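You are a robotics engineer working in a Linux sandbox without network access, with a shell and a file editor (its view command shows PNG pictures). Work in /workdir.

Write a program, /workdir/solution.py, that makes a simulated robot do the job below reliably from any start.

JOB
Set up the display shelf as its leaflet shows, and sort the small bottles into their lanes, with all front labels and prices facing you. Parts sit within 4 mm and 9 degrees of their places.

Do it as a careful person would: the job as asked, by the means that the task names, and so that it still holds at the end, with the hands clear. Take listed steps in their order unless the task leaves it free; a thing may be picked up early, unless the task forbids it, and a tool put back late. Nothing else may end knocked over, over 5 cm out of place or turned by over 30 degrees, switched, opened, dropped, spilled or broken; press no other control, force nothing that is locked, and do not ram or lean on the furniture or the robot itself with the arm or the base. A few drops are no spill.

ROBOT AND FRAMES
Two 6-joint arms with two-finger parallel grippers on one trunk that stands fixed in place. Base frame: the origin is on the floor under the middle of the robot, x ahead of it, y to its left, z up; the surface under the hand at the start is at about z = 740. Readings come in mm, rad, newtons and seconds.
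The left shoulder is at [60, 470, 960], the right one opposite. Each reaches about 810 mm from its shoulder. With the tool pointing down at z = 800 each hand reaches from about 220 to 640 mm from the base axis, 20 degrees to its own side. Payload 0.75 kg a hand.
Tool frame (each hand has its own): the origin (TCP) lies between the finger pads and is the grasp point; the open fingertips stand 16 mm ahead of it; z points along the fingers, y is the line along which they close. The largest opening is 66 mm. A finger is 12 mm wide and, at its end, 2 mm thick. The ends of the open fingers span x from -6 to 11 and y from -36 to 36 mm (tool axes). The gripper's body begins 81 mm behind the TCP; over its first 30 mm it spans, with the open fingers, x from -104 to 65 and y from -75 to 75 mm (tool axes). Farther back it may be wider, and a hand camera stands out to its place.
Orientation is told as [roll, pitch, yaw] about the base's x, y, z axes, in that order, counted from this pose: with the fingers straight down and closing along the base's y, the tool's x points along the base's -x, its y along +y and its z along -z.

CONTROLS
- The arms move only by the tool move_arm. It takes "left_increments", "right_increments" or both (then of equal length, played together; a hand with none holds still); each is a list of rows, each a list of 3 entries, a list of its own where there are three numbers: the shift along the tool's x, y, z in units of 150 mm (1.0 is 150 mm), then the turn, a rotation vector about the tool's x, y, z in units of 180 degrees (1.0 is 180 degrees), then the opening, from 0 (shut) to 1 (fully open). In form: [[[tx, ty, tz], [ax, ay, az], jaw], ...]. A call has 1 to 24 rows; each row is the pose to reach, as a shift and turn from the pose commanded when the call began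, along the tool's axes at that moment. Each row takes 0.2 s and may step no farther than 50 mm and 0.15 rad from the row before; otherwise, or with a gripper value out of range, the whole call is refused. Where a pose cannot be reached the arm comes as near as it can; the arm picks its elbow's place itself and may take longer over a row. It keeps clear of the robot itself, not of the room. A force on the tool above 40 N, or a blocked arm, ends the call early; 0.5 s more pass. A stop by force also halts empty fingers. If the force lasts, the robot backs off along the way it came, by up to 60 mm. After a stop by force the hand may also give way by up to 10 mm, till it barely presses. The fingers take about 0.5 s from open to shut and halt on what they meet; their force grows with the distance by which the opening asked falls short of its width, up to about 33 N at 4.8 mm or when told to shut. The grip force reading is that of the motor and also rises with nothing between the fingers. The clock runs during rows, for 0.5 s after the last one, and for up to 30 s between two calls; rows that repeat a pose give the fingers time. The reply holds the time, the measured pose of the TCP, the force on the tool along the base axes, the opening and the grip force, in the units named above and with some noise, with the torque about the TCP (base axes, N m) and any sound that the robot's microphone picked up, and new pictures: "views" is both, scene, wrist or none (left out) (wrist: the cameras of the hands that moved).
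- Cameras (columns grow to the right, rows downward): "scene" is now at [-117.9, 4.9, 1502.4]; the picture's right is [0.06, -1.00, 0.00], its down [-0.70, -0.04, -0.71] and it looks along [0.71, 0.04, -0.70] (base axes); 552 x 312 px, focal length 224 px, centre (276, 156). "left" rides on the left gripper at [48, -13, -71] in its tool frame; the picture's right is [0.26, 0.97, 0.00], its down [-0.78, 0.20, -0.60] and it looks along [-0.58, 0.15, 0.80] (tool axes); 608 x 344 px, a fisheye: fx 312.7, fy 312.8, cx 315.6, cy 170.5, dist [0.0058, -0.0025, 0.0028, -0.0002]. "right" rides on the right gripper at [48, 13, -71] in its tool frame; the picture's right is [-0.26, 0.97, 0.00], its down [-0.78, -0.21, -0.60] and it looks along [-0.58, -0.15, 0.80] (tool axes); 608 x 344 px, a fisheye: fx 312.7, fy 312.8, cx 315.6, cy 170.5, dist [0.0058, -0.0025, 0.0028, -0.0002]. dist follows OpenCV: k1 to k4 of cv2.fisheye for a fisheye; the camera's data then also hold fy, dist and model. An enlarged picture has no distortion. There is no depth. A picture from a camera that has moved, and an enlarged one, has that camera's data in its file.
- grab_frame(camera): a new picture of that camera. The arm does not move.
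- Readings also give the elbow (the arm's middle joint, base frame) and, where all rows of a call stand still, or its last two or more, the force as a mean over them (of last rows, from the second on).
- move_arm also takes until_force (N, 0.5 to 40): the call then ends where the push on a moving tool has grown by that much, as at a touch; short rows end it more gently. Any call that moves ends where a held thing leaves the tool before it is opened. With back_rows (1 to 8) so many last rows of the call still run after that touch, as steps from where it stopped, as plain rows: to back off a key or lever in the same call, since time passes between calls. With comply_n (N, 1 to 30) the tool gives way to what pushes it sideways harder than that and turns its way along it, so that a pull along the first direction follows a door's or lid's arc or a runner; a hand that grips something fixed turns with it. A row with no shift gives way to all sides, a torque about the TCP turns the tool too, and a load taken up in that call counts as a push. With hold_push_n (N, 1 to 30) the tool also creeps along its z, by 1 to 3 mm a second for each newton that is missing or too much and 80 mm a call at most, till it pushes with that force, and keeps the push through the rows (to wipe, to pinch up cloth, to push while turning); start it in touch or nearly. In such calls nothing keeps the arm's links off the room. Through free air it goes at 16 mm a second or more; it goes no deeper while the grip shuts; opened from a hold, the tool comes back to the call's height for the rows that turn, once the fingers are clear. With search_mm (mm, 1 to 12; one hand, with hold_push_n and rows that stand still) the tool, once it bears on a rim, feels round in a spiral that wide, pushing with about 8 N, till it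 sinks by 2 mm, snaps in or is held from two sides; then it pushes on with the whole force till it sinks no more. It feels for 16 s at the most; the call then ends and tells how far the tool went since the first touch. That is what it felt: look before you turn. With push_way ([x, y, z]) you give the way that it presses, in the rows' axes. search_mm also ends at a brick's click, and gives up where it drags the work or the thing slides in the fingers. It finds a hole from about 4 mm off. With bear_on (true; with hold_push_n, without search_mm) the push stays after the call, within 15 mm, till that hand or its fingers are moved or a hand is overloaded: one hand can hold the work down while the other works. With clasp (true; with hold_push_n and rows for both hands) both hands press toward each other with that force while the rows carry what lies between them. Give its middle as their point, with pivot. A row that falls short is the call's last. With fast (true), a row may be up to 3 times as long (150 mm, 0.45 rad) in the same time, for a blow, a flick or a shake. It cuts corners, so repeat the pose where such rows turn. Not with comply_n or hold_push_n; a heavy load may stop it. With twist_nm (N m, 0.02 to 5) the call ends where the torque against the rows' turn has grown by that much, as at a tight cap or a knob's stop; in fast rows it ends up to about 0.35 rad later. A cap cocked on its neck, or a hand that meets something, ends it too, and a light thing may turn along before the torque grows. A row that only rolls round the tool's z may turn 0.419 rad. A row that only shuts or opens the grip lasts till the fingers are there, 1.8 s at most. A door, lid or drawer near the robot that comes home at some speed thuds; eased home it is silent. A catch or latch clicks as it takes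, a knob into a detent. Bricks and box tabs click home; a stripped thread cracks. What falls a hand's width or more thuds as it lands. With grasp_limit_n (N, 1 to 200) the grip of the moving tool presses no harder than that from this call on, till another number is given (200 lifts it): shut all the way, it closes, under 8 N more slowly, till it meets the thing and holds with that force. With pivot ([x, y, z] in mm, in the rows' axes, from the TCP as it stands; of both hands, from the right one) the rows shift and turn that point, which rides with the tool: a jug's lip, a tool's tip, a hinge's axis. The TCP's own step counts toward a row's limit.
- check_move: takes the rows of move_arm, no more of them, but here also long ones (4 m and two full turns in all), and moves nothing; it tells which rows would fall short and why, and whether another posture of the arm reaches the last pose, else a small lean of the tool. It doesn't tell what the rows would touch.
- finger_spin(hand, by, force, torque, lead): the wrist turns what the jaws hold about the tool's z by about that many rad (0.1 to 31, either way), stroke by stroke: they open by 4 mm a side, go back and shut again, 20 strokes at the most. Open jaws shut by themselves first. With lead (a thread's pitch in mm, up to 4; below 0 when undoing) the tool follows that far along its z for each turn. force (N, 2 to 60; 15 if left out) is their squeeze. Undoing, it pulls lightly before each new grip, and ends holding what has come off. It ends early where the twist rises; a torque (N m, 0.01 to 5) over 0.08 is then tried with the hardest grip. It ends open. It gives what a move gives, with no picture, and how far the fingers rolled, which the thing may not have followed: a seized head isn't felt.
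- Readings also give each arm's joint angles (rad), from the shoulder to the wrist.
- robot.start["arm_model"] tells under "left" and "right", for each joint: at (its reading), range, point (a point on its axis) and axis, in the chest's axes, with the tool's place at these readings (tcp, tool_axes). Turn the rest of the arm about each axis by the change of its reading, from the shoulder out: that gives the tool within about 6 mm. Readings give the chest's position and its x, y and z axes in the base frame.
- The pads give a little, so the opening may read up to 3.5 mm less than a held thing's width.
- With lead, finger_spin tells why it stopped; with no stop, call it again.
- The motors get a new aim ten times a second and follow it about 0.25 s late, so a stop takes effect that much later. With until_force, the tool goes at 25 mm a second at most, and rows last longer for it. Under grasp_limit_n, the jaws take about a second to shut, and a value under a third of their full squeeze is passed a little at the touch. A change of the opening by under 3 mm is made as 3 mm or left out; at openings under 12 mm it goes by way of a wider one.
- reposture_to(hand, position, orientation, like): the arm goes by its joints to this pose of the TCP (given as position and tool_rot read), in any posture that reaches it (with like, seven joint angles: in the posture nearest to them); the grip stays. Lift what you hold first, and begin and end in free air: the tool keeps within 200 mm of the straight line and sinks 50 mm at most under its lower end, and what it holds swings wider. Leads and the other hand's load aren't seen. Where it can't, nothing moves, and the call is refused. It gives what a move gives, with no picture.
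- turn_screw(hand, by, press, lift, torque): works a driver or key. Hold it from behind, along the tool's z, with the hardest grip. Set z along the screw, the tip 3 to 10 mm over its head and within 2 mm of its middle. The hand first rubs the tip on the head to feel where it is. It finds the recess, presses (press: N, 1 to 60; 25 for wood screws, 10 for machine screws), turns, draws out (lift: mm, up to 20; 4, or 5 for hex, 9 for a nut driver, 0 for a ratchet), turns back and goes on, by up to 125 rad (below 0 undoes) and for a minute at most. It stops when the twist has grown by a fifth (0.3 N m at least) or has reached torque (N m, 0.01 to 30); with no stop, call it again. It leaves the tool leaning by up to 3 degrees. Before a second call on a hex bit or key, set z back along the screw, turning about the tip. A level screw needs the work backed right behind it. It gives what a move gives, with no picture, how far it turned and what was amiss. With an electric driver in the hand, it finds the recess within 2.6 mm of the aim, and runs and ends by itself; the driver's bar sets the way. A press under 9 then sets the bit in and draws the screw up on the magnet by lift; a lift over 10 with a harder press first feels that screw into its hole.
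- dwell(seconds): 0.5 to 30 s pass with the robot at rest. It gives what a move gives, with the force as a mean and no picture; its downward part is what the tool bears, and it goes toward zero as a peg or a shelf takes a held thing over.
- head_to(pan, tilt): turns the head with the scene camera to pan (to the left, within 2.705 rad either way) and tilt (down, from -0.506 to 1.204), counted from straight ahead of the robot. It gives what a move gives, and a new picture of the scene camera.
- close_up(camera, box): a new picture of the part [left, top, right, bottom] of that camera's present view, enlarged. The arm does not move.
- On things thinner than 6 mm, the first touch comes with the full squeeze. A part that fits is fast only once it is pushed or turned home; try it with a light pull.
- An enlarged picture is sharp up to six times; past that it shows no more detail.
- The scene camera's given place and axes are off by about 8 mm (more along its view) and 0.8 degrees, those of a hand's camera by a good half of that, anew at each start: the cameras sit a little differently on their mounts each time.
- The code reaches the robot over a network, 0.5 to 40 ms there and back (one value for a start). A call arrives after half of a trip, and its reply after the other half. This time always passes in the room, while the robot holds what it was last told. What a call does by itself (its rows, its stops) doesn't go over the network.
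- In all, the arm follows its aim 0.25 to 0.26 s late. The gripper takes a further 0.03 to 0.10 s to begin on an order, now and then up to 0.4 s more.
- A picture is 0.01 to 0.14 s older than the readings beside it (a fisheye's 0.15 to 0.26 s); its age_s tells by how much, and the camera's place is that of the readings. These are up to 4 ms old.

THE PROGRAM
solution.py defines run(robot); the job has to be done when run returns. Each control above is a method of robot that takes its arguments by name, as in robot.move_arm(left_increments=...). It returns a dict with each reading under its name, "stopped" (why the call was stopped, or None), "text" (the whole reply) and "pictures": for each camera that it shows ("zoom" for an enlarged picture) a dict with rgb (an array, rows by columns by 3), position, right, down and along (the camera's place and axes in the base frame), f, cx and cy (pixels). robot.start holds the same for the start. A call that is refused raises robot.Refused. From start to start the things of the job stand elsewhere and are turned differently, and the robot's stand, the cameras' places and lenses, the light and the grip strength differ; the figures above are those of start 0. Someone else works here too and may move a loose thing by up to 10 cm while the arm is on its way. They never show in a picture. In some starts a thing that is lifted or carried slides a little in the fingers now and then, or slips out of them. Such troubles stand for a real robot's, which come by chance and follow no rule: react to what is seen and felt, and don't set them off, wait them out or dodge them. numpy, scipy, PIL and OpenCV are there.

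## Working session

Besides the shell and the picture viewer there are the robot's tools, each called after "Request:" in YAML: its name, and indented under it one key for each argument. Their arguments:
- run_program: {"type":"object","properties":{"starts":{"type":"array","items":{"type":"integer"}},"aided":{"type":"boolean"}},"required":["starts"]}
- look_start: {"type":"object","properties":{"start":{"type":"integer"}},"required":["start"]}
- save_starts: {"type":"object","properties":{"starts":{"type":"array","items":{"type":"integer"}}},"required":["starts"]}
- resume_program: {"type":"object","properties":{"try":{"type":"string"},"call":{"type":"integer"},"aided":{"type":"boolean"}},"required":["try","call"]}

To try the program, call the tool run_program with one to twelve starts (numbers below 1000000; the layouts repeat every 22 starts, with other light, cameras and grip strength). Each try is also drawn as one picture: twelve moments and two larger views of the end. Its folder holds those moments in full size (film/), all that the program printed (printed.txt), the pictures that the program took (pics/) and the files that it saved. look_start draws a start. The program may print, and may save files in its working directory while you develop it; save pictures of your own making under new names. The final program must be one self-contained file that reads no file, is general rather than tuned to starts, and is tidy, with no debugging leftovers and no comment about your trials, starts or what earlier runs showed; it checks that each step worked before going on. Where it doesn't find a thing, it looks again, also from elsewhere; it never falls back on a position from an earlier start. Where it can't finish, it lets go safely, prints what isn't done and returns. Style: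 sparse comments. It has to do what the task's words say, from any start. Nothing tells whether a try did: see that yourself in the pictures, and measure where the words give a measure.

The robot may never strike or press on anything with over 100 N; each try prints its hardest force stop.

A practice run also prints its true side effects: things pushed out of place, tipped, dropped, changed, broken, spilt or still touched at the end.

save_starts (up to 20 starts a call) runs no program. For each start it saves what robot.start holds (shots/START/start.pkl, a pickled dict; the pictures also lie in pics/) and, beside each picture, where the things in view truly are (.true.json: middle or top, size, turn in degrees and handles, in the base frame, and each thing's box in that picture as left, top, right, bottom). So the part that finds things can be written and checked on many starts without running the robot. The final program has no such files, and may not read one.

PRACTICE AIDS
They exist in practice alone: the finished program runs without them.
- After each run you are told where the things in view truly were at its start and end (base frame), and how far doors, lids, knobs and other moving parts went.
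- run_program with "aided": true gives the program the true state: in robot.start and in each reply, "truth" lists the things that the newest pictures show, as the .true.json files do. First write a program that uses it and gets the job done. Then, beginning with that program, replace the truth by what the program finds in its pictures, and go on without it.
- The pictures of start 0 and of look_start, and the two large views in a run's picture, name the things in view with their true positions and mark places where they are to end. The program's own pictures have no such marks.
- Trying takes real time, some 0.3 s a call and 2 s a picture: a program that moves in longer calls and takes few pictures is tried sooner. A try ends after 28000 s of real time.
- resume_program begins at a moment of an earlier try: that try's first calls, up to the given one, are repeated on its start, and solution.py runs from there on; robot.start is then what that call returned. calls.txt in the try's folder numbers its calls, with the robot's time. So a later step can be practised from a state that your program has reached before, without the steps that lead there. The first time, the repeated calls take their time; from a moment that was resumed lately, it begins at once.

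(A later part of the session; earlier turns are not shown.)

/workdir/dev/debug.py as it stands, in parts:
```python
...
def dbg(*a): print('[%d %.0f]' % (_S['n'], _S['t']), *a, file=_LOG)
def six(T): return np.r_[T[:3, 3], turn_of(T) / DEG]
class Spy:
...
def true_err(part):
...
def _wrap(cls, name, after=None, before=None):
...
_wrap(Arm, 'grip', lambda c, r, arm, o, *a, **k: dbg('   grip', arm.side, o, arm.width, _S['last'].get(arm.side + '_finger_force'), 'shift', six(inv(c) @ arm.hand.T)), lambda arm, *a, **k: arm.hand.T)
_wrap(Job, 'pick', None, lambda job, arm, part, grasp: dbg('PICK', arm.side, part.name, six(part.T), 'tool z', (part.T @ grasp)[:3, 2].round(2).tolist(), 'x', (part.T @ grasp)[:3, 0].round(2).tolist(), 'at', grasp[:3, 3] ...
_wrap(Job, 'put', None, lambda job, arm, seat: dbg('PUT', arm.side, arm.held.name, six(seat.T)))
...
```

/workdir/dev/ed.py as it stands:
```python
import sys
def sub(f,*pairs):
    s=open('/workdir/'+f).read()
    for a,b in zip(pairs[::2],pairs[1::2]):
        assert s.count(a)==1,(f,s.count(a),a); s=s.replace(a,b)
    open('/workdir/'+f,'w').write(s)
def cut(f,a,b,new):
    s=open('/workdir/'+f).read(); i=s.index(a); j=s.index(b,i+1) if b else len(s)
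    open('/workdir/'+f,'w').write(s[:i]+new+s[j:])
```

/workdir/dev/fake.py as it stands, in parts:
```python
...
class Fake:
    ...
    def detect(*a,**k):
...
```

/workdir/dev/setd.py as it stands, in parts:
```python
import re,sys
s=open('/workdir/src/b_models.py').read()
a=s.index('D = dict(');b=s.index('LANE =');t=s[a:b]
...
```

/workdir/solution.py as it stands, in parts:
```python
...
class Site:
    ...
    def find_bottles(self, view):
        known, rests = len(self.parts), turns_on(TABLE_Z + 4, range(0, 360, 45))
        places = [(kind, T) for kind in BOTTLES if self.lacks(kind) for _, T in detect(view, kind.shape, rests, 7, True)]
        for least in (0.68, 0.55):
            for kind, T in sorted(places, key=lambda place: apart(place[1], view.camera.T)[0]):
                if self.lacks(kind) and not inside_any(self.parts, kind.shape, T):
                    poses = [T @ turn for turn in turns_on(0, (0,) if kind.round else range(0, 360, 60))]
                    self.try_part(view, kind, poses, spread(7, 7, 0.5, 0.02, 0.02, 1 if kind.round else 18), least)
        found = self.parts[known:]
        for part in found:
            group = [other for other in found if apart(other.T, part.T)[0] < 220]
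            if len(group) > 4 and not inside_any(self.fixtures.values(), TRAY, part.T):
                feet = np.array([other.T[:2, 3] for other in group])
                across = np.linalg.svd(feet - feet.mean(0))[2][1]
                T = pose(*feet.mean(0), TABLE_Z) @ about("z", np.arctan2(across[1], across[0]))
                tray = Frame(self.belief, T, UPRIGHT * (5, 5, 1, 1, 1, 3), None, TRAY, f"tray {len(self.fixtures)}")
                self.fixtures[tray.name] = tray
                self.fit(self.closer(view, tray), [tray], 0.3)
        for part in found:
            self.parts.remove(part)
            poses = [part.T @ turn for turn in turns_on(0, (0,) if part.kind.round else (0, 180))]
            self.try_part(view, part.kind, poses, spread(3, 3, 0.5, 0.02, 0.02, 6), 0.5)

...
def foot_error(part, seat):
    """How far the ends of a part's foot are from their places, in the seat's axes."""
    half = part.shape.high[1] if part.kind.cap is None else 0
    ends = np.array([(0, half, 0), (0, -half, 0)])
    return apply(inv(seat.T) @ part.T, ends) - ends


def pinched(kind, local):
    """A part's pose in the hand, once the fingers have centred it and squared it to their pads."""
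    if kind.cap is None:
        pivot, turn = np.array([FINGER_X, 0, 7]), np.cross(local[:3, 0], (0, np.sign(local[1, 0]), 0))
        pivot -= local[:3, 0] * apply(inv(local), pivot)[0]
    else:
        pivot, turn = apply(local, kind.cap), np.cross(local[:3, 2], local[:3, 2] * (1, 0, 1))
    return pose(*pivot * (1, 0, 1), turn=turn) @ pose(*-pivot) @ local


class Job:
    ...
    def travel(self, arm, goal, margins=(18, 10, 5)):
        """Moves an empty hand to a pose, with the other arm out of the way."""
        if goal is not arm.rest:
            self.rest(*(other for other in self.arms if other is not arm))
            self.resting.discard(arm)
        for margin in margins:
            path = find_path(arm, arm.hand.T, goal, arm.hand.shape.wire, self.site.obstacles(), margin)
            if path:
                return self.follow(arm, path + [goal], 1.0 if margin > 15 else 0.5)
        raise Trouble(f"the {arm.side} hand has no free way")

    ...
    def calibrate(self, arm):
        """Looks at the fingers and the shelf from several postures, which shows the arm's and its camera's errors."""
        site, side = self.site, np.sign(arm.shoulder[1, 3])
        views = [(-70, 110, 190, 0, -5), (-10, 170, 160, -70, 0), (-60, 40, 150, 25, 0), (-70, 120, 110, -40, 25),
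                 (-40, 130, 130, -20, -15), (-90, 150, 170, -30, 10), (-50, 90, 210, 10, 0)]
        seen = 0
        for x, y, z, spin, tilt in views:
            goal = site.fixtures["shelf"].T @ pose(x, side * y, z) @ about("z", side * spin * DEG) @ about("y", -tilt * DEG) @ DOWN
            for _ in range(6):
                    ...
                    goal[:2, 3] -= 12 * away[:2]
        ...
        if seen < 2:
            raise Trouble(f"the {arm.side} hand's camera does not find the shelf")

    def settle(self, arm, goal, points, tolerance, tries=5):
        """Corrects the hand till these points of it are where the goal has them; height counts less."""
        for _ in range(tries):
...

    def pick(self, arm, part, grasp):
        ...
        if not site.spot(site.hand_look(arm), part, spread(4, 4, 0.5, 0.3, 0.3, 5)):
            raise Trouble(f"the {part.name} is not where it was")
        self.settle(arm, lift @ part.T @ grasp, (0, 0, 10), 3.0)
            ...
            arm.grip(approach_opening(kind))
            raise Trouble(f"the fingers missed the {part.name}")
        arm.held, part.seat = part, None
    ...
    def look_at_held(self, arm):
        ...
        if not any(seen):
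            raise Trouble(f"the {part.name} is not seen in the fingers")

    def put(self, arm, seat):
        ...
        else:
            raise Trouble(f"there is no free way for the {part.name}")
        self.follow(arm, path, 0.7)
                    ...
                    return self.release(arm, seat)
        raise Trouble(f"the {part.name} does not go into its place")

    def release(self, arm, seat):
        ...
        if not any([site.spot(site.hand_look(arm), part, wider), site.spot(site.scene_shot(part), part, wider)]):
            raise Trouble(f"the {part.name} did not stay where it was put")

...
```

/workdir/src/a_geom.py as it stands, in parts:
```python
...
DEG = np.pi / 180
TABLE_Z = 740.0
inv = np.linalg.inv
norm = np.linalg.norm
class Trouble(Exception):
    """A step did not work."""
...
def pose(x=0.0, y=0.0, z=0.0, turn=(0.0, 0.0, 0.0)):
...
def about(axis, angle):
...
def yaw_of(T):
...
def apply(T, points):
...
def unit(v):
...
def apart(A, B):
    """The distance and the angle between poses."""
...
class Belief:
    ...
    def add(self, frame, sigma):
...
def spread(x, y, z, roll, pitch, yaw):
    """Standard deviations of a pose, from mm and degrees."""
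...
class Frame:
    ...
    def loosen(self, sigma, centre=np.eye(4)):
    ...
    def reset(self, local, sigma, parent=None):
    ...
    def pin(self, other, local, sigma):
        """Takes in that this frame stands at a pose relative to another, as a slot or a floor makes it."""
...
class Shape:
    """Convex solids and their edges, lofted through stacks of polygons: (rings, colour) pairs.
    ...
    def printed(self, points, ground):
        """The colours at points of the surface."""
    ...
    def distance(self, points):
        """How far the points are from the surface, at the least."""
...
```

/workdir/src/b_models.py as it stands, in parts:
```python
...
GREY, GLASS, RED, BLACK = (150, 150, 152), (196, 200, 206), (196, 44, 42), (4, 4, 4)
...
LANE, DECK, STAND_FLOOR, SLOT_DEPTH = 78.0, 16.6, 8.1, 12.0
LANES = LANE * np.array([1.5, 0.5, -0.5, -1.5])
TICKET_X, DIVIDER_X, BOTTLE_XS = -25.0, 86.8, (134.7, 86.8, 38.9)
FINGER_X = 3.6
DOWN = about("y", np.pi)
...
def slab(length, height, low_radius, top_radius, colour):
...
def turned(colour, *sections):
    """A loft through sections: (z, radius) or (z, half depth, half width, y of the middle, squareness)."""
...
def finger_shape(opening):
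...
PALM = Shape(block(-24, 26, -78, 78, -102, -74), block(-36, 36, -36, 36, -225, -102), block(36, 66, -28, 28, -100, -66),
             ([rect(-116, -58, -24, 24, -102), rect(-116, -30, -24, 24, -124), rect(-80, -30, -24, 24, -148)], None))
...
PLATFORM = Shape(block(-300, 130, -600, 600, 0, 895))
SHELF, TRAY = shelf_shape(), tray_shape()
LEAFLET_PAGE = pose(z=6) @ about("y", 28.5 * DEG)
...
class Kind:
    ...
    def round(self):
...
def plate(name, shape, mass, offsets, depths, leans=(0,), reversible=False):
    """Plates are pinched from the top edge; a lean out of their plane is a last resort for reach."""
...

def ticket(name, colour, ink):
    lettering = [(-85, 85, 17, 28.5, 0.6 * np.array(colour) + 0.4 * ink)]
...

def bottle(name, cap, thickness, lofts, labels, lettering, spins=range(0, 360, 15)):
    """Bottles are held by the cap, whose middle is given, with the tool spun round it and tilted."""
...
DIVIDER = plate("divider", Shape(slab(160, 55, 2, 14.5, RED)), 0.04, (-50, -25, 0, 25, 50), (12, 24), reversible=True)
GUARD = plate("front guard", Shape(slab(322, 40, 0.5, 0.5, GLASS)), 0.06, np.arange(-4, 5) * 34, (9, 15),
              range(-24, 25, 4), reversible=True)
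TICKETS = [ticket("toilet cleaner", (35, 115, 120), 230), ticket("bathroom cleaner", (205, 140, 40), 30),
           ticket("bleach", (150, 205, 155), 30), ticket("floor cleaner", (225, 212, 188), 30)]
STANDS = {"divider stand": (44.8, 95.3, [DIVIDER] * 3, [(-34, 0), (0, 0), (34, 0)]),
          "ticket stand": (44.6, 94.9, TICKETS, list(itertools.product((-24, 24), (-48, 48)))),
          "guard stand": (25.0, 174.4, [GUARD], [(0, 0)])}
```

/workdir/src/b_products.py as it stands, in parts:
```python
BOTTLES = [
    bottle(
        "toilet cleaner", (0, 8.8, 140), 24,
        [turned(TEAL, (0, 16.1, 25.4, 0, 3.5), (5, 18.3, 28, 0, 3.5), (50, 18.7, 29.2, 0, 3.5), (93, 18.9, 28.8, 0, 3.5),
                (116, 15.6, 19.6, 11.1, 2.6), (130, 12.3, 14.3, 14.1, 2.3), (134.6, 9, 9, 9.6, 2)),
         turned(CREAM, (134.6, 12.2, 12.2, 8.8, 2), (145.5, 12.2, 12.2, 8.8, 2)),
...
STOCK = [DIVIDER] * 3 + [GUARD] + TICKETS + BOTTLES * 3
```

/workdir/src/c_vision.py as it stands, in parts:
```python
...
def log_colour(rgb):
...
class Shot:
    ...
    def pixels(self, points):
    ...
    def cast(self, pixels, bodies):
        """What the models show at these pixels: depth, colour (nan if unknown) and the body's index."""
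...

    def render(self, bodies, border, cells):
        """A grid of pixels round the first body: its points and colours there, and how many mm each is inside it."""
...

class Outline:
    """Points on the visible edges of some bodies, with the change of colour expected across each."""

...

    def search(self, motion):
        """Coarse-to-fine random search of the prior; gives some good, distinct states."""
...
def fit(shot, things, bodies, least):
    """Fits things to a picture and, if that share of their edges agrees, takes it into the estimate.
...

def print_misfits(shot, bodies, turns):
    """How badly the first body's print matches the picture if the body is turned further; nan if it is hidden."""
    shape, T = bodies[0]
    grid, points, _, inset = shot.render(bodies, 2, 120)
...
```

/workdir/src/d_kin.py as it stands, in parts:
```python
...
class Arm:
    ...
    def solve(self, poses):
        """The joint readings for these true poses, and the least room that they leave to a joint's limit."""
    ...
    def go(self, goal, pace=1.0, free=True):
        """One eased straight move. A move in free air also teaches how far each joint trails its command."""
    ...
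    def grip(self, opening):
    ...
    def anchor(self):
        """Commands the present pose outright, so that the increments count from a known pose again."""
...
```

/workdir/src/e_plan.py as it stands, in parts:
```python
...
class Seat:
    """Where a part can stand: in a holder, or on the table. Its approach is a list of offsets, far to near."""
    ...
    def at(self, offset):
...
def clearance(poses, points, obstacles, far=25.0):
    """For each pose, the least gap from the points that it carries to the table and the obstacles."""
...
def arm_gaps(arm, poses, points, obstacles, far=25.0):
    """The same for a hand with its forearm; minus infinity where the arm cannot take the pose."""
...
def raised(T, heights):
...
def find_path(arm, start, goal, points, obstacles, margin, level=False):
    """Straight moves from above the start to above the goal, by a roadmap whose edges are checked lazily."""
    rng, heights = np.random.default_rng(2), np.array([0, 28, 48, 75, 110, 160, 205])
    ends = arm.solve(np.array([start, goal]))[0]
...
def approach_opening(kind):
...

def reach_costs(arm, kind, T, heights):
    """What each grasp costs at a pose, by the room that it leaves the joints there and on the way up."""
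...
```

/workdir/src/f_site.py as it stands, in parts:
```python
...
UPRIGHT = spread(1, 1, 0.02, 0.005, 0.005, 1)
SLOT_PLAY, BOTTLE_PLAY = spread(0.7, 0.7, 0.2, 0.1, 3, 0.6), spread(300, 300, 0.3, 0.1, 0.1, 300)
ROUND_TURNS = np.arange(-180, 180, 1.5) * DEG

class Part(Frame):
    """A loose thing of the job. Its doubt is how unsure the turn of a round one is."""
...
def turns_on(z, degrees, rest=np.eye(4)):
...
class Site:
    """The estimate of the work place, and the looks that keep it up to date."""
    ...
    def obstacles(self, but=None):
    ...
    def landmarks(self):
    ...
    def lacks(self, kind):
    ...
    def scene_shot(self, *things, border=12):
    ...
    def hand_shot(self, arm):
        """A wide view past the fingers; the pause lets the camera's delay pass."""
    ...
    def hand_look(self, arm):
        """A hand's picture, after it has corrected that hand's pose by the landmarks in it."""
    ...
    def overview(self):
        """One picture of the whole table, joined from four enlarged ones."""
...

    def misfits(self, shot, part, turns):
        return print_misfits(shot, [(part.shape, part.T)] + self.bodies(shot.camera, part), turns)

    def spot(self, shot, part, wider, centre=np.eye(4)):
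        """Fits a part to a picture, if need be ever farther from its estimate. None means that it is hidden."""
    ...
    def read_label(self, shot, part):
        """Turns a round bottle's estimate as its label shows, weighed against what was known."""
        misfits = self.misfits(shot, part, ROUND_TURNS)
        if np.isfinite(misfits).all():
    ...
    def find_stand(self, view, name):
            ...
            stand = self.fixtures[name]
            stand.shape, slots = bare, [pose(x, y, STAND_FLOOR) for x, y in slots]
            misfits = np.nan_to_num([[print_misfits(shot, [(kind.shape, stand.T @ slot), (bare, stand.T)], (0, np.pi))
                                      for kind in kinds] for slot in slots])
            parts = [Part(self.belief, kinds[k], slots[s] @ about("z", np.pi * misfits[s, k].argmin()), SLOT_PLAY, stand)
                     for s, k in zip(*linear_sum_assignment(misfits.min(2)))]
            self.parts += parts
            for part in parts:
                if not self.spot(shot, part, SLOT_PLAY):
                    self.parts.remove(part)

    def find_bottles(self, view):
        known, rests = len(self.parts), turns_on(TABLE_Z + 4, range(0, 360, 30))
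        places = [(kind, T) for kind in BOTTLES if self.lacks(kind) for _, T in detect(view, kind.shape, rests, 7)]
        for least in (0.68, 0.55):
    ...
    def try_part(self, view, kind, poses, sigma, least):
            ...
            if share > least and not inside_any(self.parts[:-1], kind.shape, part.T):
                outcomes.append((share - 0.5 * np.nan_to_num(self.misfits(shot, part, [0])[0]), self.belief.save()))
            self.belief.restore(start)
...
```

```bash
cd /workdir/dev; python3 - <<'E'
from ed import *
cut('src/c_vision.py',"\n\ndef print_misfits",None,"")
cut('src/c_vision.py',"    def render(","\nclass Outline",'''    def surface(self, bodies):
        """Points of the first body, in its own axes, that show clear of its outline, and their log colours."""
        shape, T = bodies[0]
        seen = inv(self.camera.T) @ T
        box = self.pixels(apply(seen, shape.corners)).clip(0, self.size - 1)
        step, scale = np.ptp(box, axis=0).max() / 120 + 0.01, self.f / norm(seen[:3, 3])
        grid = np.stack(np.meshgrid(*(np.arange(a, b + step, step) for a, b in zip(box.min(0), box.max(0)))), -1)
        depth, _, owner = (a.reshape(*grid.shape[:2], -1) for a in self.cast(grid.reshape(-1, 2), bodies))
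        shown = distance_transform_edt(np.pad(owner[..., 0] == 0, 1))[1:-1, 1:-1] * step > 2 * scale
        points = apply(inv(seen), np.dstack([(grid - self.centre) / self.f * depth, depth]))
        colours = self.colours(grid, cv2.GaussianBlur(self.rgb, (0, 0), max(0.6 * scale, 0.5)))
        return points[shown], log_colour(colours[shown])

''')
open('/workdir/src/c_vision.py','a').write('''

def unshaded(values, points, level=0.0):
    """Values at points of a surface, less their mean and their smooth trend; level keeps some of the mean."""
    trends = np.c_[np.ones(len(points)), (points - points.mean(0)) / 20]
    return values - values @ trends @ inv(trends.T @ trends + len(points) * np.diag([level, 0.1, 0.1, 0.1])) @ trends.T


def colour_misfit(shape, points, tone):
    low = points[:, 2] < 118
    if low.sum() < 30:
        return 0.3
    misses = tone[low] - log_colour(shape.printed(points[low], shape.lofts[0][1]))
    misses += (unshaded(misses.mean(1), points[low], 0.03) - misses.mean(1))[:, None]
    return np.log1p((misses ** 2).mean(1) / 0.1).mean()


def label_odds(shape, points, tone, turns):
    """How likely each further turn of a round bottle is, by the lettering round it."""
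    band = (points[:, 2] > shape.patches[0][2] + 2.5) & (points[:, 2] < shape.patches[0][3] - 3)
    points, cells = points[band], len(np.unique(points[band] // 5, axis=0))
    if cells < 15:
        return np.ones(len(turns))
    seen = unshaded(tone[band].mean(1), points)
    wanted = [log_colour(shape.printed(apply(about("z", -turn), points), BLACK)).mean(1) for turn in turns]
    wanted = unshaded(np.array(wanted), points)
    gain = np.clip(wanted @ seen / ((wanted ** 2).sum(1) + 1e-9), 0.6, 1.4)
    misfits = ((seen - gain[:, None] * wanted) ** 2).mean(1) + 0.002
    return (misfits.min() / misfits) ** (cells / 6)
''')
cut('src/b_models.py',"def ticket(","def bottle(","")
cut('src/b_models.py',"TICKETS = ","STANDS = ",'''TICKETS = [plate(name + " ticket", Shape(slab(64, 46, 0.5, 0.5, colour)), 0.015, (-18, 0, 18), (11, 18))
           for name, colour in (("toilet cleaner", (35, 115, 120)), ("bathroom cleaner", (205, 140, 40)),
                                ("bleach", (150, 205, 155)), ("floor cleaner", (225, 212, 188)))]
''')
cut('src/f_site.py',"    def misfits(","    def spot(",'''    def surface(self, shot, part):
        return shot.surface([(part.shape, part.T)] + self.bodies(shot.camera, part))

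''')
cut('src/f_site.py',"        misfits = self.misfits(shot, part, ROUND_TURNS)","    def search(",'''        points, tone = self.surface(shot, part)
        square = (unit(points * (1, 1, 0)) * unit(apply(inv(part.T), shot.camera.T[:3, 3]) - points)).sum(1) > 0.2
        odds = label_odds(part.shape, points[square], tone[square], ROUND_TURNS)
        odds *= np.exp(-0.5 * (ROUND_TURNS / part.doubt) ** 2) + 1e-4
        turn = ROUND_TURNS[odds.argmax()]
        part.spin(turn)
        part.doubt = max(np.sqrt(np.average(2 - 2 * np.cos(ROUND_TURNS - turn), weights=odds)), 4 * DEG)

''')
cut('src/f_site.py',"            stand.shape, slots = bare","    def find_bottles(",'''            stand.shape, slots = bare, [pose(x, y, STAND_FLOOR) for x, y in slots]
            bodies = [(kinds[0].shape, stand.T @ slot) for slot in slots]
            faces = [shot.surface([body] + bodies + [(bare, stand.T)]) for body in bodies]
            order = linear_sum_assignment([[colour_misfit(kind.shape, *face) for kind in kinds] for face in faces])[1]
            parts = [Part(self.belief, kinds[k], slot, SLOT_PLAY, stand) for slot, k in zip(slots, order)]
            self.parts += parts
            for part in parts:
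                if not self.spot(shot, part, SLOT_PLAY):
                    self.parts.remove(part)
                elif part.kind in TICKETS:
                    self.read_price(shot, part)

''')
sub('src/f_site.py',"    def search(",'''    def read_price(self, shot, ticket):
        """Turns a ticket's estimate round unless its printed side is where the picture has it."""
        points, tone = self.surface(shot, ticket)
        price = tone[(np.abs(points[:, 1:] - (0, 23.5)) < (24, 7.5)).all(1)].mean(1)
        if len(price) > 30 and (price.std() > 0.15) != (apply(inv(ticket.T), shot.camera.T[:3, 3])[0] < 0):
            ticket.spin(np.pi)

    def search(''',
"share - 0.5 * np.nan_to_num(self.misfits(shot, part, [0])[0])","share - 0.5 * colour_misfit(kind.shape, *self.surface(shot, part))",
"""        places = [(kind, T) for kind in BOTTLES if self.lacks(kind) for _, T in detect(view, kind.shape, rests, 7, True)]
        for least in (0.68, 0.55):
            for kind, T in sorted(places, key=lambda place: apart(place[1], view.camera.T)[0]):
""".replace(", True)",")"),"""        places = [(kind, *place) for kind in BOTTLES if self.lacks(kind) for place in detect(view, kind.shape, rests, 5)]
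        for least in (0.66, 0.56):
            for kind, _, T in sorted(places, key=lambda place: -place[1]):
""")

# planner
sub('src/e_plan.py',"np.array([0, 28, 48, 75, 110, 160, 205])","np.arange(0, 226, 15)")
cut('src/e_plan.py',"def reach_costs",None,'''def reach_costs(arm, grasps, T, heights):
    """What each grasp costs at a pose, by the room that it leaves the joints there and on the way up."""
    room = np.array([arm.solve(lifted @ grasps)[1] for lifted in raised(T, heights)])
    least = room[:2].min(0)
    return np.where(least > 0.015, 0.1 / np.maximum(least, 0.015), np.inf) + 0.3 * (room < 0).sum(0)


def grasp_cost(arm, kind, T, grasp, obstacles, least):
    """The extra cost of a tight spot; infinite if the hand would touch anything but the part's grip."""
    own = clearance((pose(z=2 * TABLE_Z) @ grasp)[None], np.vstack([PALM.wire, finger_shape(kind.thickness + 8).wire]),
                    [(kind.shape, pose(z=2 * TABLE_Z))], 3)[0]
    gap = arm_gaps(arm, raised(T @ grasp, (0, 20)), finger_shape(approach_opening(kind)).wire, obstacles, 16).min()
    return 10 / gap - 10 / 16 if min(own + 2, gap) > least else np.inf


def carry_path(arm, kind, start, grasp, seat, obstacles, margin):
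    points = np.vstack([finger_shape(kind.thickness).wire, apply(inv(grasp), kind.shape.wire)])
    return find_path(arm, start, seat.at(seat.approach[0]) @ grasp, points, obstacles, margin, level=True)


@dataclass
class Hop:
    """One hand's carry of a part to a seat."""
    part: Frame
    arm: Arm
    grasp: np.ndarray
    seat: Seat
    cost: float


def plan_hop(arms, part, goals, relays, obstacles):
    """The first hop of the cheapest way to one of the goals, with up to two changes of grip on relay seats."""
    kind, seats, held = part.kind, [None] + goals + relays, [arm.held is part for arm in arms]
    grasps = np.vstack([kind.grasps, [inv(part.local) if any(held) else kind.grasps[0]]])
    places = [part.T] + [seat.T for seat in seats[1:]]
    lifts = [(0, 30) if kind.cap is None else (0, 48, 110, 160, 205)] + [(0, seat.approach[0][2]) for seat in seats[1:]]
    costs = np.array([[reach_costs(arm, grasps, T, heights) + np.r_[kind.costs / 2, 0] for arm in arms]
                      for T, heights in zip(places, lifts)])
    if any(held):
        costs[0] = np.inf
    costs[0, :, -1] = np.where(held, 0, np.inf)
    costs, anew = costs.reshape(len(places), -1), np.tile(np.r_[0 * kind.costs, np.inf], len(arms))
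    detours = np.array([apart(T, places[0])[0] + apart(T, places[1])[0] for T in places]) / 500
    checked, tried = np.isinf(costs) | (costs == 0), 0
    while tried < 25:
        holding, stages = [costs[0]], []
        for _ in range(3):
            stages.append((holding[-1] + costs).min(1) + detours + 4)
            holding.append((stages[-1][:, None] + costs)[1 + len(goals):].min(0, initial=np.inf) + anew)
        totals = np.array(stages)[:, 1:1 + len(goals)]
        if np.isinf(totals.min()):
            break
        last, place = np.add(np.unravel_index(totals.argmin(), totals.shape), (0, 1))
        used = []
        for stage in range(last, -1, -1):
            choice = (holding[stage] + costs[place]).argmin()
            used.append((place, choice))
            place = stage and (stages[stage - 1] + costs[:, choice])[1 + len(goals):].argmin() + 1 + len(goals)
            used.append((place, choice))
        place, choice = next((pair for pair in used if not checked[pair]), used[-2])
        arm, grasp = arms[choice // len(grasps)], grasps[choice % len(grasps)]
        if not checked[place, choice]:
            costs[place, choice] += grasp_cost(arm, kind, places[place], grasp, obstacles, 0.5 if anew[choice] else 3.5)
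            checked[place, choice] = True
        elif carry_path(arm, kind, part.T @ grasp, grasp, seats[place], obstacles, 7 if any(held) else 12):
            return Hop(part, arm, grasp, seats[place], totals.min())
        elif any(held):
            costs[place, choice], tried = np.inf, tried + 1
        else:
            costs[0, np.tile(apart(grasps, grasp)[1] < 20 * DEG, len(arms))] += 0.4
            costs[0, choice], tried = np.inf, tried + 1
    return None
''')
E
cat > ../src/g_job.py <<'E'


# ---------------------------------------------------------------- handling

SLIDE = spread(4, 1, 4, 1.5, 5, 1.5)


def foot_of(part):
    half = part.shape.high[1] if part.kind.cap is None else 0
    return np.array([(0, half, 0), (0, -half, 0)])


def foot_error(part, seat):
    """How far the ends of a part's foot are from their places, in the seat's axes."""
    return apply(inv(seat.T) @ part.T, foot_of(part)) - foot_of(part)


def sits(part, seat, distance, degrees):
    middle = pose(z=part.shape.high[2] / 2)
    off, angle = apart(part.T @ middle, seat.T @ middle)
    return off < distance and angle < degrees * DEG


def pinched(kind, local):
    """A part's pose in the hand, once the fingers have centred it and squared it to their pads."""
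    if kind.cap is None:
        pivot, turn = np.array([FINGER_X, 0, 7]), np.cross(local[:3, 0], (0, np.sign(local[1, 0]), 0))
        pivot -= local[:3, 0] * apply(inv(local), pivot)[0]
    else:
        pivot, turn = apply(local, kind.cap), np.cross(local[:3, 2], local[:3, 2] * (1, 0, 1))
    return pose(*pivot * (1, 0, 1), turn=turn) @ pose(*-pivot) @ local


def hover(part, hand):
    """The hand's pose lifted till its fingertips are clear above a part."""
    tips = apply(hand, finger_shape(0).edges[:, 0])[:, 2].min()
    return pose(z=np.clip(apply(part.T, part.shape.wire)[:, 2].max() + 14 - tips, 25, 70)) @ hand


class Handler:
    """Moves the hands, and picks up and puts down parts."""

    def __init__(self, site):
        self.site, self.arms, self.resting = site, site.arms, set()

    def clear_view(self):
        for arm in self.arms:
            here = arm.hand.T[:2, 3]
            arm.go(pose(*here - 80 * unit(here - arm.shoulder[:2, 3]), 1080) @ DOWN, free=False)
            arm.go(arm.rest, free=False)
            arm.anchor()
            self.resting.add(arm)

    def travel(self, arm, goal, margins=(18, 10, 5)):
        """Moves an empty hand to a pose, with the other arm out of the way."""
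        if goal is not arm.rest:
            self.rest(*(other for other in self.arms if other is not arm))
            self.resting.discard(arm)
        for margin in margins:
            path = find_path(arm, arm.hand.T, goal, arm.hand.shape.wire, self.site.obstacles(), margin)
            if path:
                for waypoint in legs(arm, path + [goal]):
                    arm.go(waypoint, 1.0 if margin > 15 else 0.5)
                return
        raise Trouble(f"the {arm.side} hand has no free way")

    def rest(self, *arms):
        for arm in arms:
            if arm not in self.resting:
                self.travel(arm, arm.rest)
                arm.anchor()
                self.resting.add(arm)

    def calibrate(self, arm):
        """Looks at the fingers and the shelf from several postures, which shows the arm's and its camera's errors."""
        site, side = self.site, np.sign(arm.shoulder[1, 3])
        views = [(-70, 110, 190, 0, -5), (-10, 170, 160, -70, 0), (-60, 40, 150, 25, 0), (-70, 120, 110, -40, 25),
                 (-40, 130, 130, -20, -15), (-90, 150, 170, -30, 10), (-50, 90, 210, 10, 0)]
        seen = 0
        for x, y, z, spin, tilt in views:
            goal = site.fixtures["shelf"].T @ pose(x, side * y, z) @ about("z", side * spin * DEG)
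            goal = goal @ about("y", -tilt * DEG) @ DOWN
            for _ in range(8):
                if arm.solve(goal[None])[1][0] < 0.12:
                    away = unit(goal[:3, 3] - arm.shoulder[:3, 3])
                    goal[:3, :3] = pose(turn=np.cross(away, (0, 0, 0.12)))[:3, :3] @ goal[:3, :3]
                    goal[:2, 3] -= 12 * away[:2]
            margin = 25 if seen else 45
            goals = raised(goal, range(0, 100, 10))
            free = arm_gaps(arm, goals, arm.hand.shape.wire, site.obstacles(), margin) >= margin
            if not free.any():
                continue
            self.travel(arm, goals[free.argmax()], (margin, margin - 8))
            shot = site.hand_shot(arm)
            fingers = fit(shot, [arm.hand], lambda: [(arm.hand.shape, arm.hand.T)], 0.7) or 0
            seen += (site.fit(shot, site.landmarks(), 0.6) or 0) >= 0.6 and fingers >= 0.7
            if seen == 4:
                return
        if seen < 2:
            raise Trouble(f"the {arm.side} hand's camera does not find the shelf")

    def settle(self, arm, goal, points, tolerance, tries=5):
        """Corrects the hand till these points of it are where the goal has them; height counts less."""
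        for _ in range(tries):
            off = norm((apply(goal, points) - apply(arm.hand.T, points)) * (1, 1, 0.45), axis=-1).max()
            if off < tolerance and apart(goal, arm.hand.T)[1] < 1.5 * DEG:
                break
            arm.go(goal, 0.35)

    def look_at(self, arm, part, wider, centre=np.eye(4)):
        """Tells whether the hand's or the head's camera finds a part about where it is thought to be."""
        site = self.site
        near = site.spot(site.hand_look(arm), part, wider, centre)
        far = site.spot(site.scene_shot(part), part, wider, centre)
        return bool(near or far)

    def pick(self, arm, part, grasp):
        site, kind, planned = self.site, part.kind, part.T
        arm.opening = approach_opening(kind)
        self.travel(arm, hover(part, part.T @ grasp))
        part.loosen(spread(0.5, 0.5, 0.1, 0.1, 0.1, 0.3))
        if not self.look_at(arm, part, spread(3, 3, 0.5, 0.3, 0.3, 4)):
            site.parts.remove(part)
            raise Trouble(f"the {part.name} is not where it was")
        if apart(part.T, planned)[0] > 8 or apart(part.T, planned)[1] > 10 * DEG:
            return
        self.settle(arm, hover(part, part.T @ grasp), (0, 0, 10), 3.0)
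        self.settle(arm, part.T @ grasp, (0, 0, 10), 1.5)
        arm.grip(0)
        if not max(kind.thickness - 5, 0.8) < arm.width < kind.thickness + 5:
            arm.grip(approach_opening(kind))
            raise Trouble(f"the fingers missed the {part.name}")
        arm.held = part
        part.reset(pinched(kind, inv(arm.hand.T) @ part.T), np.zeros(6), arm.hand)
        part.loosen(spread(1, 0.6, 1, 0.7, 1.5, 0.4 if kind.cap is None else 1.5), inv(part.local))
        arm.go(pose(z=30) @ arm.hand.T, 0.25, free=False)
        self.look_at_held(arm)

    def look_at_held(self, arm):
        part = arm.held
        part.loosen(SLIDE / 6, inv(part.local))
        if arm.width < 0.8 or not self.look_at(arm, part, SLIDE, inv(part.local)):
            raise Trouble(f"the {part.name} is not seen in the fingers")

    def carry(self, arm, seat):
        """Brings a held part over a seat; tells whether it stayed as it was in the fingers."""
        part, held = arm.held, arm.held.local
        for margin in (18, 12, 7):
            path = carry_path(arm, part.kind, arm.hand.T, inv(held), seat, self.site.obstacles(part), margin)
            for waypoint in legs(arm, path or []):
                arm.go(waypoint, 0.7 if margin > 10 else 0.4)
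                self.look_at_held(arm)
                if apart(held, part.local)[0] > 6 or apart(held, part.local)[1] > 8 * DEG:
                    return False
            if path:
                return True
        raise Trouble(f"there is no free way for the {part.name}")

    def put(self, arm, seat):
        part = arm.held
        for attempt in range(4):
            for offset in seat.approach[-2 if attempt else 1:]:
                self.settle(arm, seat.at(offset) @ inv(part.local), apply(part.local, foot_of(part)), 2.0)
                self.look_at_held(arm)
                tolerance = 1.0 if offset is seat.approach[-1] else 2.0
                self.settle(arm, seat.at(offset) @ inv(part.local), apply(part.local, foot_of(part)), tolerance, 7)
            for depth in (3, 7, 11):
                arm.go(seat.at((0, 0, -depth)) @ inv(part.local), 0.15, free=False)
                if foot_error(part, seat)[:, 2].max() < 2:
                    break
            self.look_at_held(arm)
            if (np.abs(foot_error(part, seat)) < (2.2, 2.2, 3.5)).all():
                return self.release(arm, seat)
        self.settle(arm, seat.at(seat.approach[-2]) @ inv(part.local), (0, 0, 0), 3.0)
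        raise Trouble(f"the {part.name} does not go into its place")

    def release(self, arm, seat):
        part, arm.held = arm.held, None
        base = np.eye(4) if seat.holder is None else seat.holder.T
        part.reset(inv(base) @ part.T, spread(1.5, 1.5, 1.5, 2, 2, 2), seat.holder)
        part.pin(seat.holder, seat.local, seat.play)
        arm.go(arm.hand.T, free=False)
        arm.grip(approach_opening(part.kind))
        arm.go(hover(part, arm.hand.T), 0.35)
        if not self.look_at(arm, part, spread(2, 2, 2, 2, 2, 3)):
            self.site.parts.remove(part)
            raise Trouble(f"the {part.name} did not stay where it was put")


def legs(arm, path):
    return [waypoint for last, waypoint in zip([arm.hand.T] + path, path) if not np.allclose(last, waypoint, atol=1e-3)]


# ---------------------------------------------------------------- the job

@dataclass(eq=False)
class Step:
    kind: Kind
    seat: Seat
    place: str
    part: Part = None

    def both_ways(self, seats):
        return [seat.turned(angle) for seat in seats for angle in (0, np.pi)[:1 + self.kind.reversible]]

    def met_by(self, part, distance=3.0, degrees=6.0):
        return any(sits(part, seat, distance, degrees) for seat in self.both_ways([self.seat]))


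class Job:
    def __init__(self, robot):
        self.site = Site(robot)
        self.arms, self.handler, self.steps = self.site.arms, Handler(self.site), []

    def run(self):
        self.handler.clear_view()
        complete = self.site.search(self.site.overview())
        if "shelf" not in self.site.fixtures or self.site.order is None:
            complete = self.look_around()
        if "shelf" not in self.site.fixtures or self.site.order is None:
            raise Trouble("the shelf or its leaflet is not to be found")
        for arm in self.arms:
            self.handler.calibrate(arm)
        if not complete:
            self.look_around()
        self.steps = self.leaflet_steps()
        for _ in range(3):
            for step in self.steps:
                self.do(step)
            self.review()
            if all(step.part for step in self.steps):
                return

    def leaflet_steps(self):
        """Within each of the leaflet's steps the place farthest from the stock comes first."""
        site, shelf = self.site, self.site.fixtures["shelf"]
        drop_in = [(-5, 0, 46), (-4, 0, 16), (-0.5, 0, 15)]
        dividers = [Step(DIVIDER, Seat(shelf, pose(DIVIDER_X, y - LANE / 2, DECK) @ about("z", np.pi / 2), drop_in, SLOT_PLAY),
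                         f"right of lane {lane + 1}") for lane, y in enumerate(LANES[:-1])]
        guard = [Step(GUARD, Seat(shelf, pose(0, 0, DECK), [(-3, 0, 72), (-1, 0, 42), (0, 0, 29)], SLOT_PLAY), "in its slot")]
        tickets = [Step(TICKETS[k], Seat(shelf, pose(TICKET_X, y, DECK), SLOT_APPROACH, SLOT_PLAY), f"at lane {lane + 1}")
                   for lane, (k, y) in enumerate(zip(site.order, LANES))]
        for group, name in ((dividers, "divider stand"), (tickets, "ticket stand")):
            group.sort(key=lambda step: -apart(step.seat.T, site.fixtures.get(name, shelf).T)[0])
        lower = [(-25, -10, 75), (-5, 0, 66), (-5, 0, 19), (0, 0, 17), (0, 0, 4)]
        return dividers + guard + tickets + [
            Step(BOTTLES[k], Seat(shelf, pose(x, y, DECK), lower, BOTTLE_PLAY), f"in the {row} of lane {lane + 1}")
            for lane, (k, y) in enumerate(zip(site.order, LANES)) for x, row in zip(BOTTLE_XS, ("back", "middle", "front"))]

    def relays(self, step, part):
        """Free seats where a part can be set down for a new grip: slots for plates, bare table for bottles."""
        site = self.site
        if part.kind.cap is not None:
            places = np.array([pose(*place) for place in site.bare]).reshape(-1, 4, 4)
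            places = places[clearance(places, STANDING_ROOM.wire, site.obstacles(part)) > 20]
            chosen = {norm(places[:, :2, 3] - (290, y), axis=1).argmin() for y in (-160, 0, 160) if len(places)}
            return [Seat(None, places[k] @ turn, [(0, 0, 30), (0, 0, 6)], BOTTLE_PLAY)
                    for k in chosen for turn in turns_on(0, range(0, 360, 30))]
        seats = [other.seat for other in self.steps if np.array_equal(other.kind.shape.high, part.shape.high)]
        seats += [Seat(site.fixtures[name], pose(x, y, STAND_FLOOR), SLOT_APPROACH, SLOT_PLAY)
                  for name, (_, _, kinds, slots) in STANDS.items() if part.kind in kinds and name in site.fixtures
                  for x, y in slots]
        return step.both_ways([seat for seat in seats if seat is not step.seat and all(
            apart(other.T, seat.T)[0] > 15 for other in site.parts if other is not part)])

    def plan(self, step, part):
        return plan_hop(self.arms, part, step.both_ways([step.seat]), self.relays(step, part), self.site.obstacles(part))

    def loose(self):
        return [part for part in self.site.parts if all(part is not step.part for step in self.steps)]

    def do(self, step):
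        """Works on a step till its part sits in its place."""
        troubles = 0
        for _ in range(30):
            arm = next((arm for arm in self.arms if arm.held), None)
            parts = [arm.held] if arm else [part for part in self.loose() if part.kind is step.kind]
            step.part = step.part or next((part for part in parts if not arm and step.met_by(part)), None)
            if step.part:
                return
            try:
                parts = [part for part in parts if step.met_by(part, 30, 360)] or parts
                hop = min(filter(None, (self.plan(step, part) for part in parts)), key=lambda hop: hop.cost, default=None)
                if not hop:
                    raise Trouble(f"no {step.kind.name} can be brought {step.place}")
                if not arm:
                    self.handler.pick(hop.arm, hop.part, hop.grasp)
                elif self.handler.carry(arm, hop.seat):
                    self.handler.put(arm, hop.seat)
            except Trouble as trouble:
                print(f"Trouble: {trouble}.")
                troubles += 1
                self.recover()
                if troubles > 5:
                    break
        raise Trouble(f"the {step.kind.name} does not get {step.place}")

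    def recover(self):
        for arm in self.arms:
            if arm.held:
                arm.grip(0)
                if arm.width > 0.8:
                    return
                self.site.parts.remove(arm.held)
                arm.held = None
        self.review()

    def review(self):
        """Checks every part with the arms out of the way, and searches for those that are gone."""
        site = self.site
        self.handler.rest(*self.arms)
        waiting = list(site.parts)
        while waiting:
            group = [part for part in waiting if apart(part.T, waiting[0].T)[0] < 220]
            shot = site.scene_shot(*group)
            for part in group:
                waiting.remove(part)
                if site.spot(shot, part, spread(2, 2, 0.3, 0.3, 0.3, 3)) is False:
                    site.parts.remove(part)
        for step in self.steps:
            if step.part not in site.parts or not step.met_by(step.part, 3.6, 8.0):
                step.part = None
        if any(map(site.lacks, STOCK)):
            self.look_around()

    def look_around(self):
        """Searches with the head's camera, and then with the hands' cameras from above."""
        site = self.site
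        self.handler.rest(*self.arms)
        if site.search(site.overview()):
            return True
        for arm, (x, y, spin) in itertools.product(self.arms, ((480, 420, 0), (440, 200, -40), (280, 300, 0))):
            side = np.sign(arm.shoulder[1, 3])
            self.handler.travel(arm, pose(x, side * y, 1040) @ about("z", side * spin * DEG) @ about("y", 0.1) @ DOWN)
            if site.search(site.hand_look(arm)):
                return True
        return False

    def leave(self):
        """Sets down what a hand still holds, as low as it can, and clears the hands."""
        for arm in self.arms:
            if arm.held:
                part = arm.held
                lower = raised(arm.hand.T, range(0, -300, -3))
                points = np.vstack([arm.hand.shape.wire, apply(part.local, part.shape.wire)])
                arm.go(lower[max(np.argmax(arm_gaps(arm, lower, points, self.site.obstacles(part)) < 1) - 1, 0)], 0.3, False)
                part.reset(part.T, UPRIGHT)
                arm.held = None
                arm.grip(approach_opening(part.kind))
        self.handler.rest(*self.arms)


def run(robot):
    job = Job(robot)
    for stage in (job.run, job.leave):
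        try:
            stage()
        except Trouble as trouble:
            print(f"Stopped: {trouble}.")
    undone = [f"the {step.kind.name} {step.place}" for step in job.steps if not step.part]
    print("The display is set up." if job.steps and not undone else "Not done: " + (", ".join(undone) or "the whole job"))
E
python3 - <<'E'
from ed import *
sub('src/f_site.py',"ROUND_TURNS = ","SLOT_APPROACH = [(0, 0, 30), (0, 0, 15)]\nROUND_TURNS = ")
sub('src/b_models.py',"SHELF, TRAY =","STANDING_ROOM = Shape(turned(None, (26, 45), (60, 45), (190, 45)))\nSHELF, TRAY =")
sub('src/g_job.py',"places[clearance(places, STANDING_ROOM.wire, site.obstacles(part)) > 20]","""places[np.min([shape.distance(apply(inv(T), places[:, :3, 3] + (0, 0, 5)))
                                    for shape, T in site.obstacles(part)], 0) > 60]""")
sub('src/b_models.py',"STANDING_ROOM = Shape(turned(None, (26, 45), (60, 45), (190, 45)))\n","")
cut('dev/debug.py',"_wrap(Job, 'pick'",None,'''_wrap(Handler, 'pick', None, lambda job, arm, part, grasp: dbg('PICK', arm.side, part.name, six(part.T).round(), 'tool z', (part.T @ grasp)[:3, 2].round(2).tolist(), 'x', (part.T @ grasp)[:3, 0].round(2).tolist(), 'at', grasp[:3, 3].round(), 'room %.2f' % arm.solve((part.T @ grasp)[None])[1][0]))
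_wrap(Handler, 'carry', None, lambda job, arm, seat: dbg('CARRY', arm.side, arm.held.name, six(seat.T).round()))
_wrap(Handler, 'put', None, lambda job, arm, seat: dbg('  put'))
_wrap(Handler, 'look_at_held', lambda L, r, job, arm: (apart(L, arm.held.local)[0] > 4 or apart(L, arm.held.local)[1] > .05) and dbg('SLID', six(inv(L) @ arm.held.local)), lambda job, arm: arm.held.local)
_wrap(Handler, 'release', lambda p, r, job, arm, seat: dbg('DONE', p.name, six(inv(seat.T) @ p.T), true_err(p), 'wall %.0f cpu %.0f' % (time.time() - _S['t0'], time.process_time())),
      lambda job, arm, seat: dbg('   release', foot_error(arm.held, seat).ravel(), six(inv(seat.T) @ arm.held.T)[3:]) or arm.held)
_wrap(Job, 'plan', lambda t, h, job, step, part: dbg('  plan', part.name, h and round(h.cost, 1), '%.1fs' % (time.process_time() - t)), lambda *a: time.process_time())
_wrap(Site, 'read_label', lambda y, r, s, shot, p: dbg('   label %.0f doubt %.0f' % ((yaw_of(p.T) - y) / DEG, p.doubt / DEG)), lambda s, shot, p: yaw_of(p.T))
_wrap(Site, 'search', lambda c, r, s, v: dbg('SEARCH', v.id, r, len(s.fixtures), {k.name for k in STOCK if s.lacks(k)}, s.order))
def _rev(c, r, job):
    dbg('REVIEW', ' '.join('%s' % (s.part and '%.1f/%.0f' % min((apart(s.part.T @ pose(z=s.part.shape.high[2] / 2), e.T @ pose(z=s.part.shape.high[2] / 2))[0].round(1), apart(s.part.T, e.T)[1] / DEG) for e in s.both_ways([s.seat]))) for s in job.steps), 'shelf', six(job.site.fixtures['shelf'].T))
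_wrap(Job, 'review', _rev)
_print = print
def print(*a, **k):
    if 'file' not in k: dbg('PRINT', *a)
    if 'file' in k or not str(a[0]).startswith('Trouble'): _print(*(str(x)[:2000 if k else 150] for x in a), **k)
_run = run
def run(robot):
    try: _run(Spy(robot))
    except Exception: dbg(traceback.format_exc()); _print(traceback.format_exc()[-400:])
''')
E
python3 fake.py 66 74 76 > o1.txt 2>&1 &  python3 fake.py 79 83 87 > o2.txt 2>&1; wait; cat o1.txt o2.txt | sed "s/\['shelf.*stand'\]//" | grep -v "^\[\[" | awk 'NR%4!=2'; cd ..; ./build.sh dev/debug.py
```

```text
66 True  20 lacks set() order [0 1 2 3] bare 122 pics 35 26s
 [ 0  0  0  0  0  0  0  0  0 -3 -1  0  2  1 -1 -1]]
[('bat', -176, 180), ('ble', 143, 4), ('flo', -12, 180), ('ble', -66, 4), ('bat', 5, 180), ('toi', 167, 180), ('ble', 129, 66), ('flo', 7, 180)]
74 True  20 lacks set() order [0 1 2 3] bare 103 pics 37 23s
 [  0   0   0   0   0   0   0   0  -1  -3   0  -1   1   0   0  -1]]
[('bat', -169, 180), ('ble', 137, 4), ('flo', -6, 180), ('ble', -72, 4), ('ble', 19, 18), ('toi', 172, 180), ('bat', 12, 180), ('flo', 13, 180)]
76 True  20 lacks set() order [1 0 2 3] bare 80 pics 35 21s
 [ 0  0  0  0  0  0  0  0  0 -2  0 -1  1  1  0  0]]
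[('bat', -176, 180), ('ble', 141, 4), ('flo', -12, 180), ('toi', 166, 180), ('bat', 4, 180), ('ble', -68, 4), ('ble', 82, 45), ('flo', 6, 180)]
79 True  20 lacks set() order [0 1 2 3] bare 128 pics 36 25s
 [ -1  -1  -1   0  -1  -1  -1  -1  -2  -4  -2  -2   0  -1  -1  -2]]
[('bat', -176, 180), ('ble', 135, 4), ('ble', -74, 4), ('flo', -13, 180), ('toi', 166, 180), ('ble', 81, 44), ('bat', 4, 180), ('flo', 6, 180)]
83 True  20 lacks set() order [0 1 2 3] bare 84 pics 40 25s
 [ 0  0  0  0  0  0  0  0  1 -2  0  0  2  0  0 -1]]
[('bat', -174, 180), ('ble', 135, 4), ('flo', -11, 180), ('toi', 168, 180), ('bat', 7, 180), ('ble', 85, 41), ('flo', 13, 180), ('ble', -76, 4)]
87 True  20 lacks set() order [0 1 2 3] bare 123 pics 35 22s
 [ 0  0 -1  0  0  0  0  0 -1 -2  0 -1  1  1  0 -1]]
[('bat', -173, 180), ('ble', 139, 4), ('flo', -10, 180), ('ble', -69, 47), ('bat', 8, 180), ('toi', 169, 180), ('ble', 91, 38), ('flo', 9, 180)]
1800 solution.py
```

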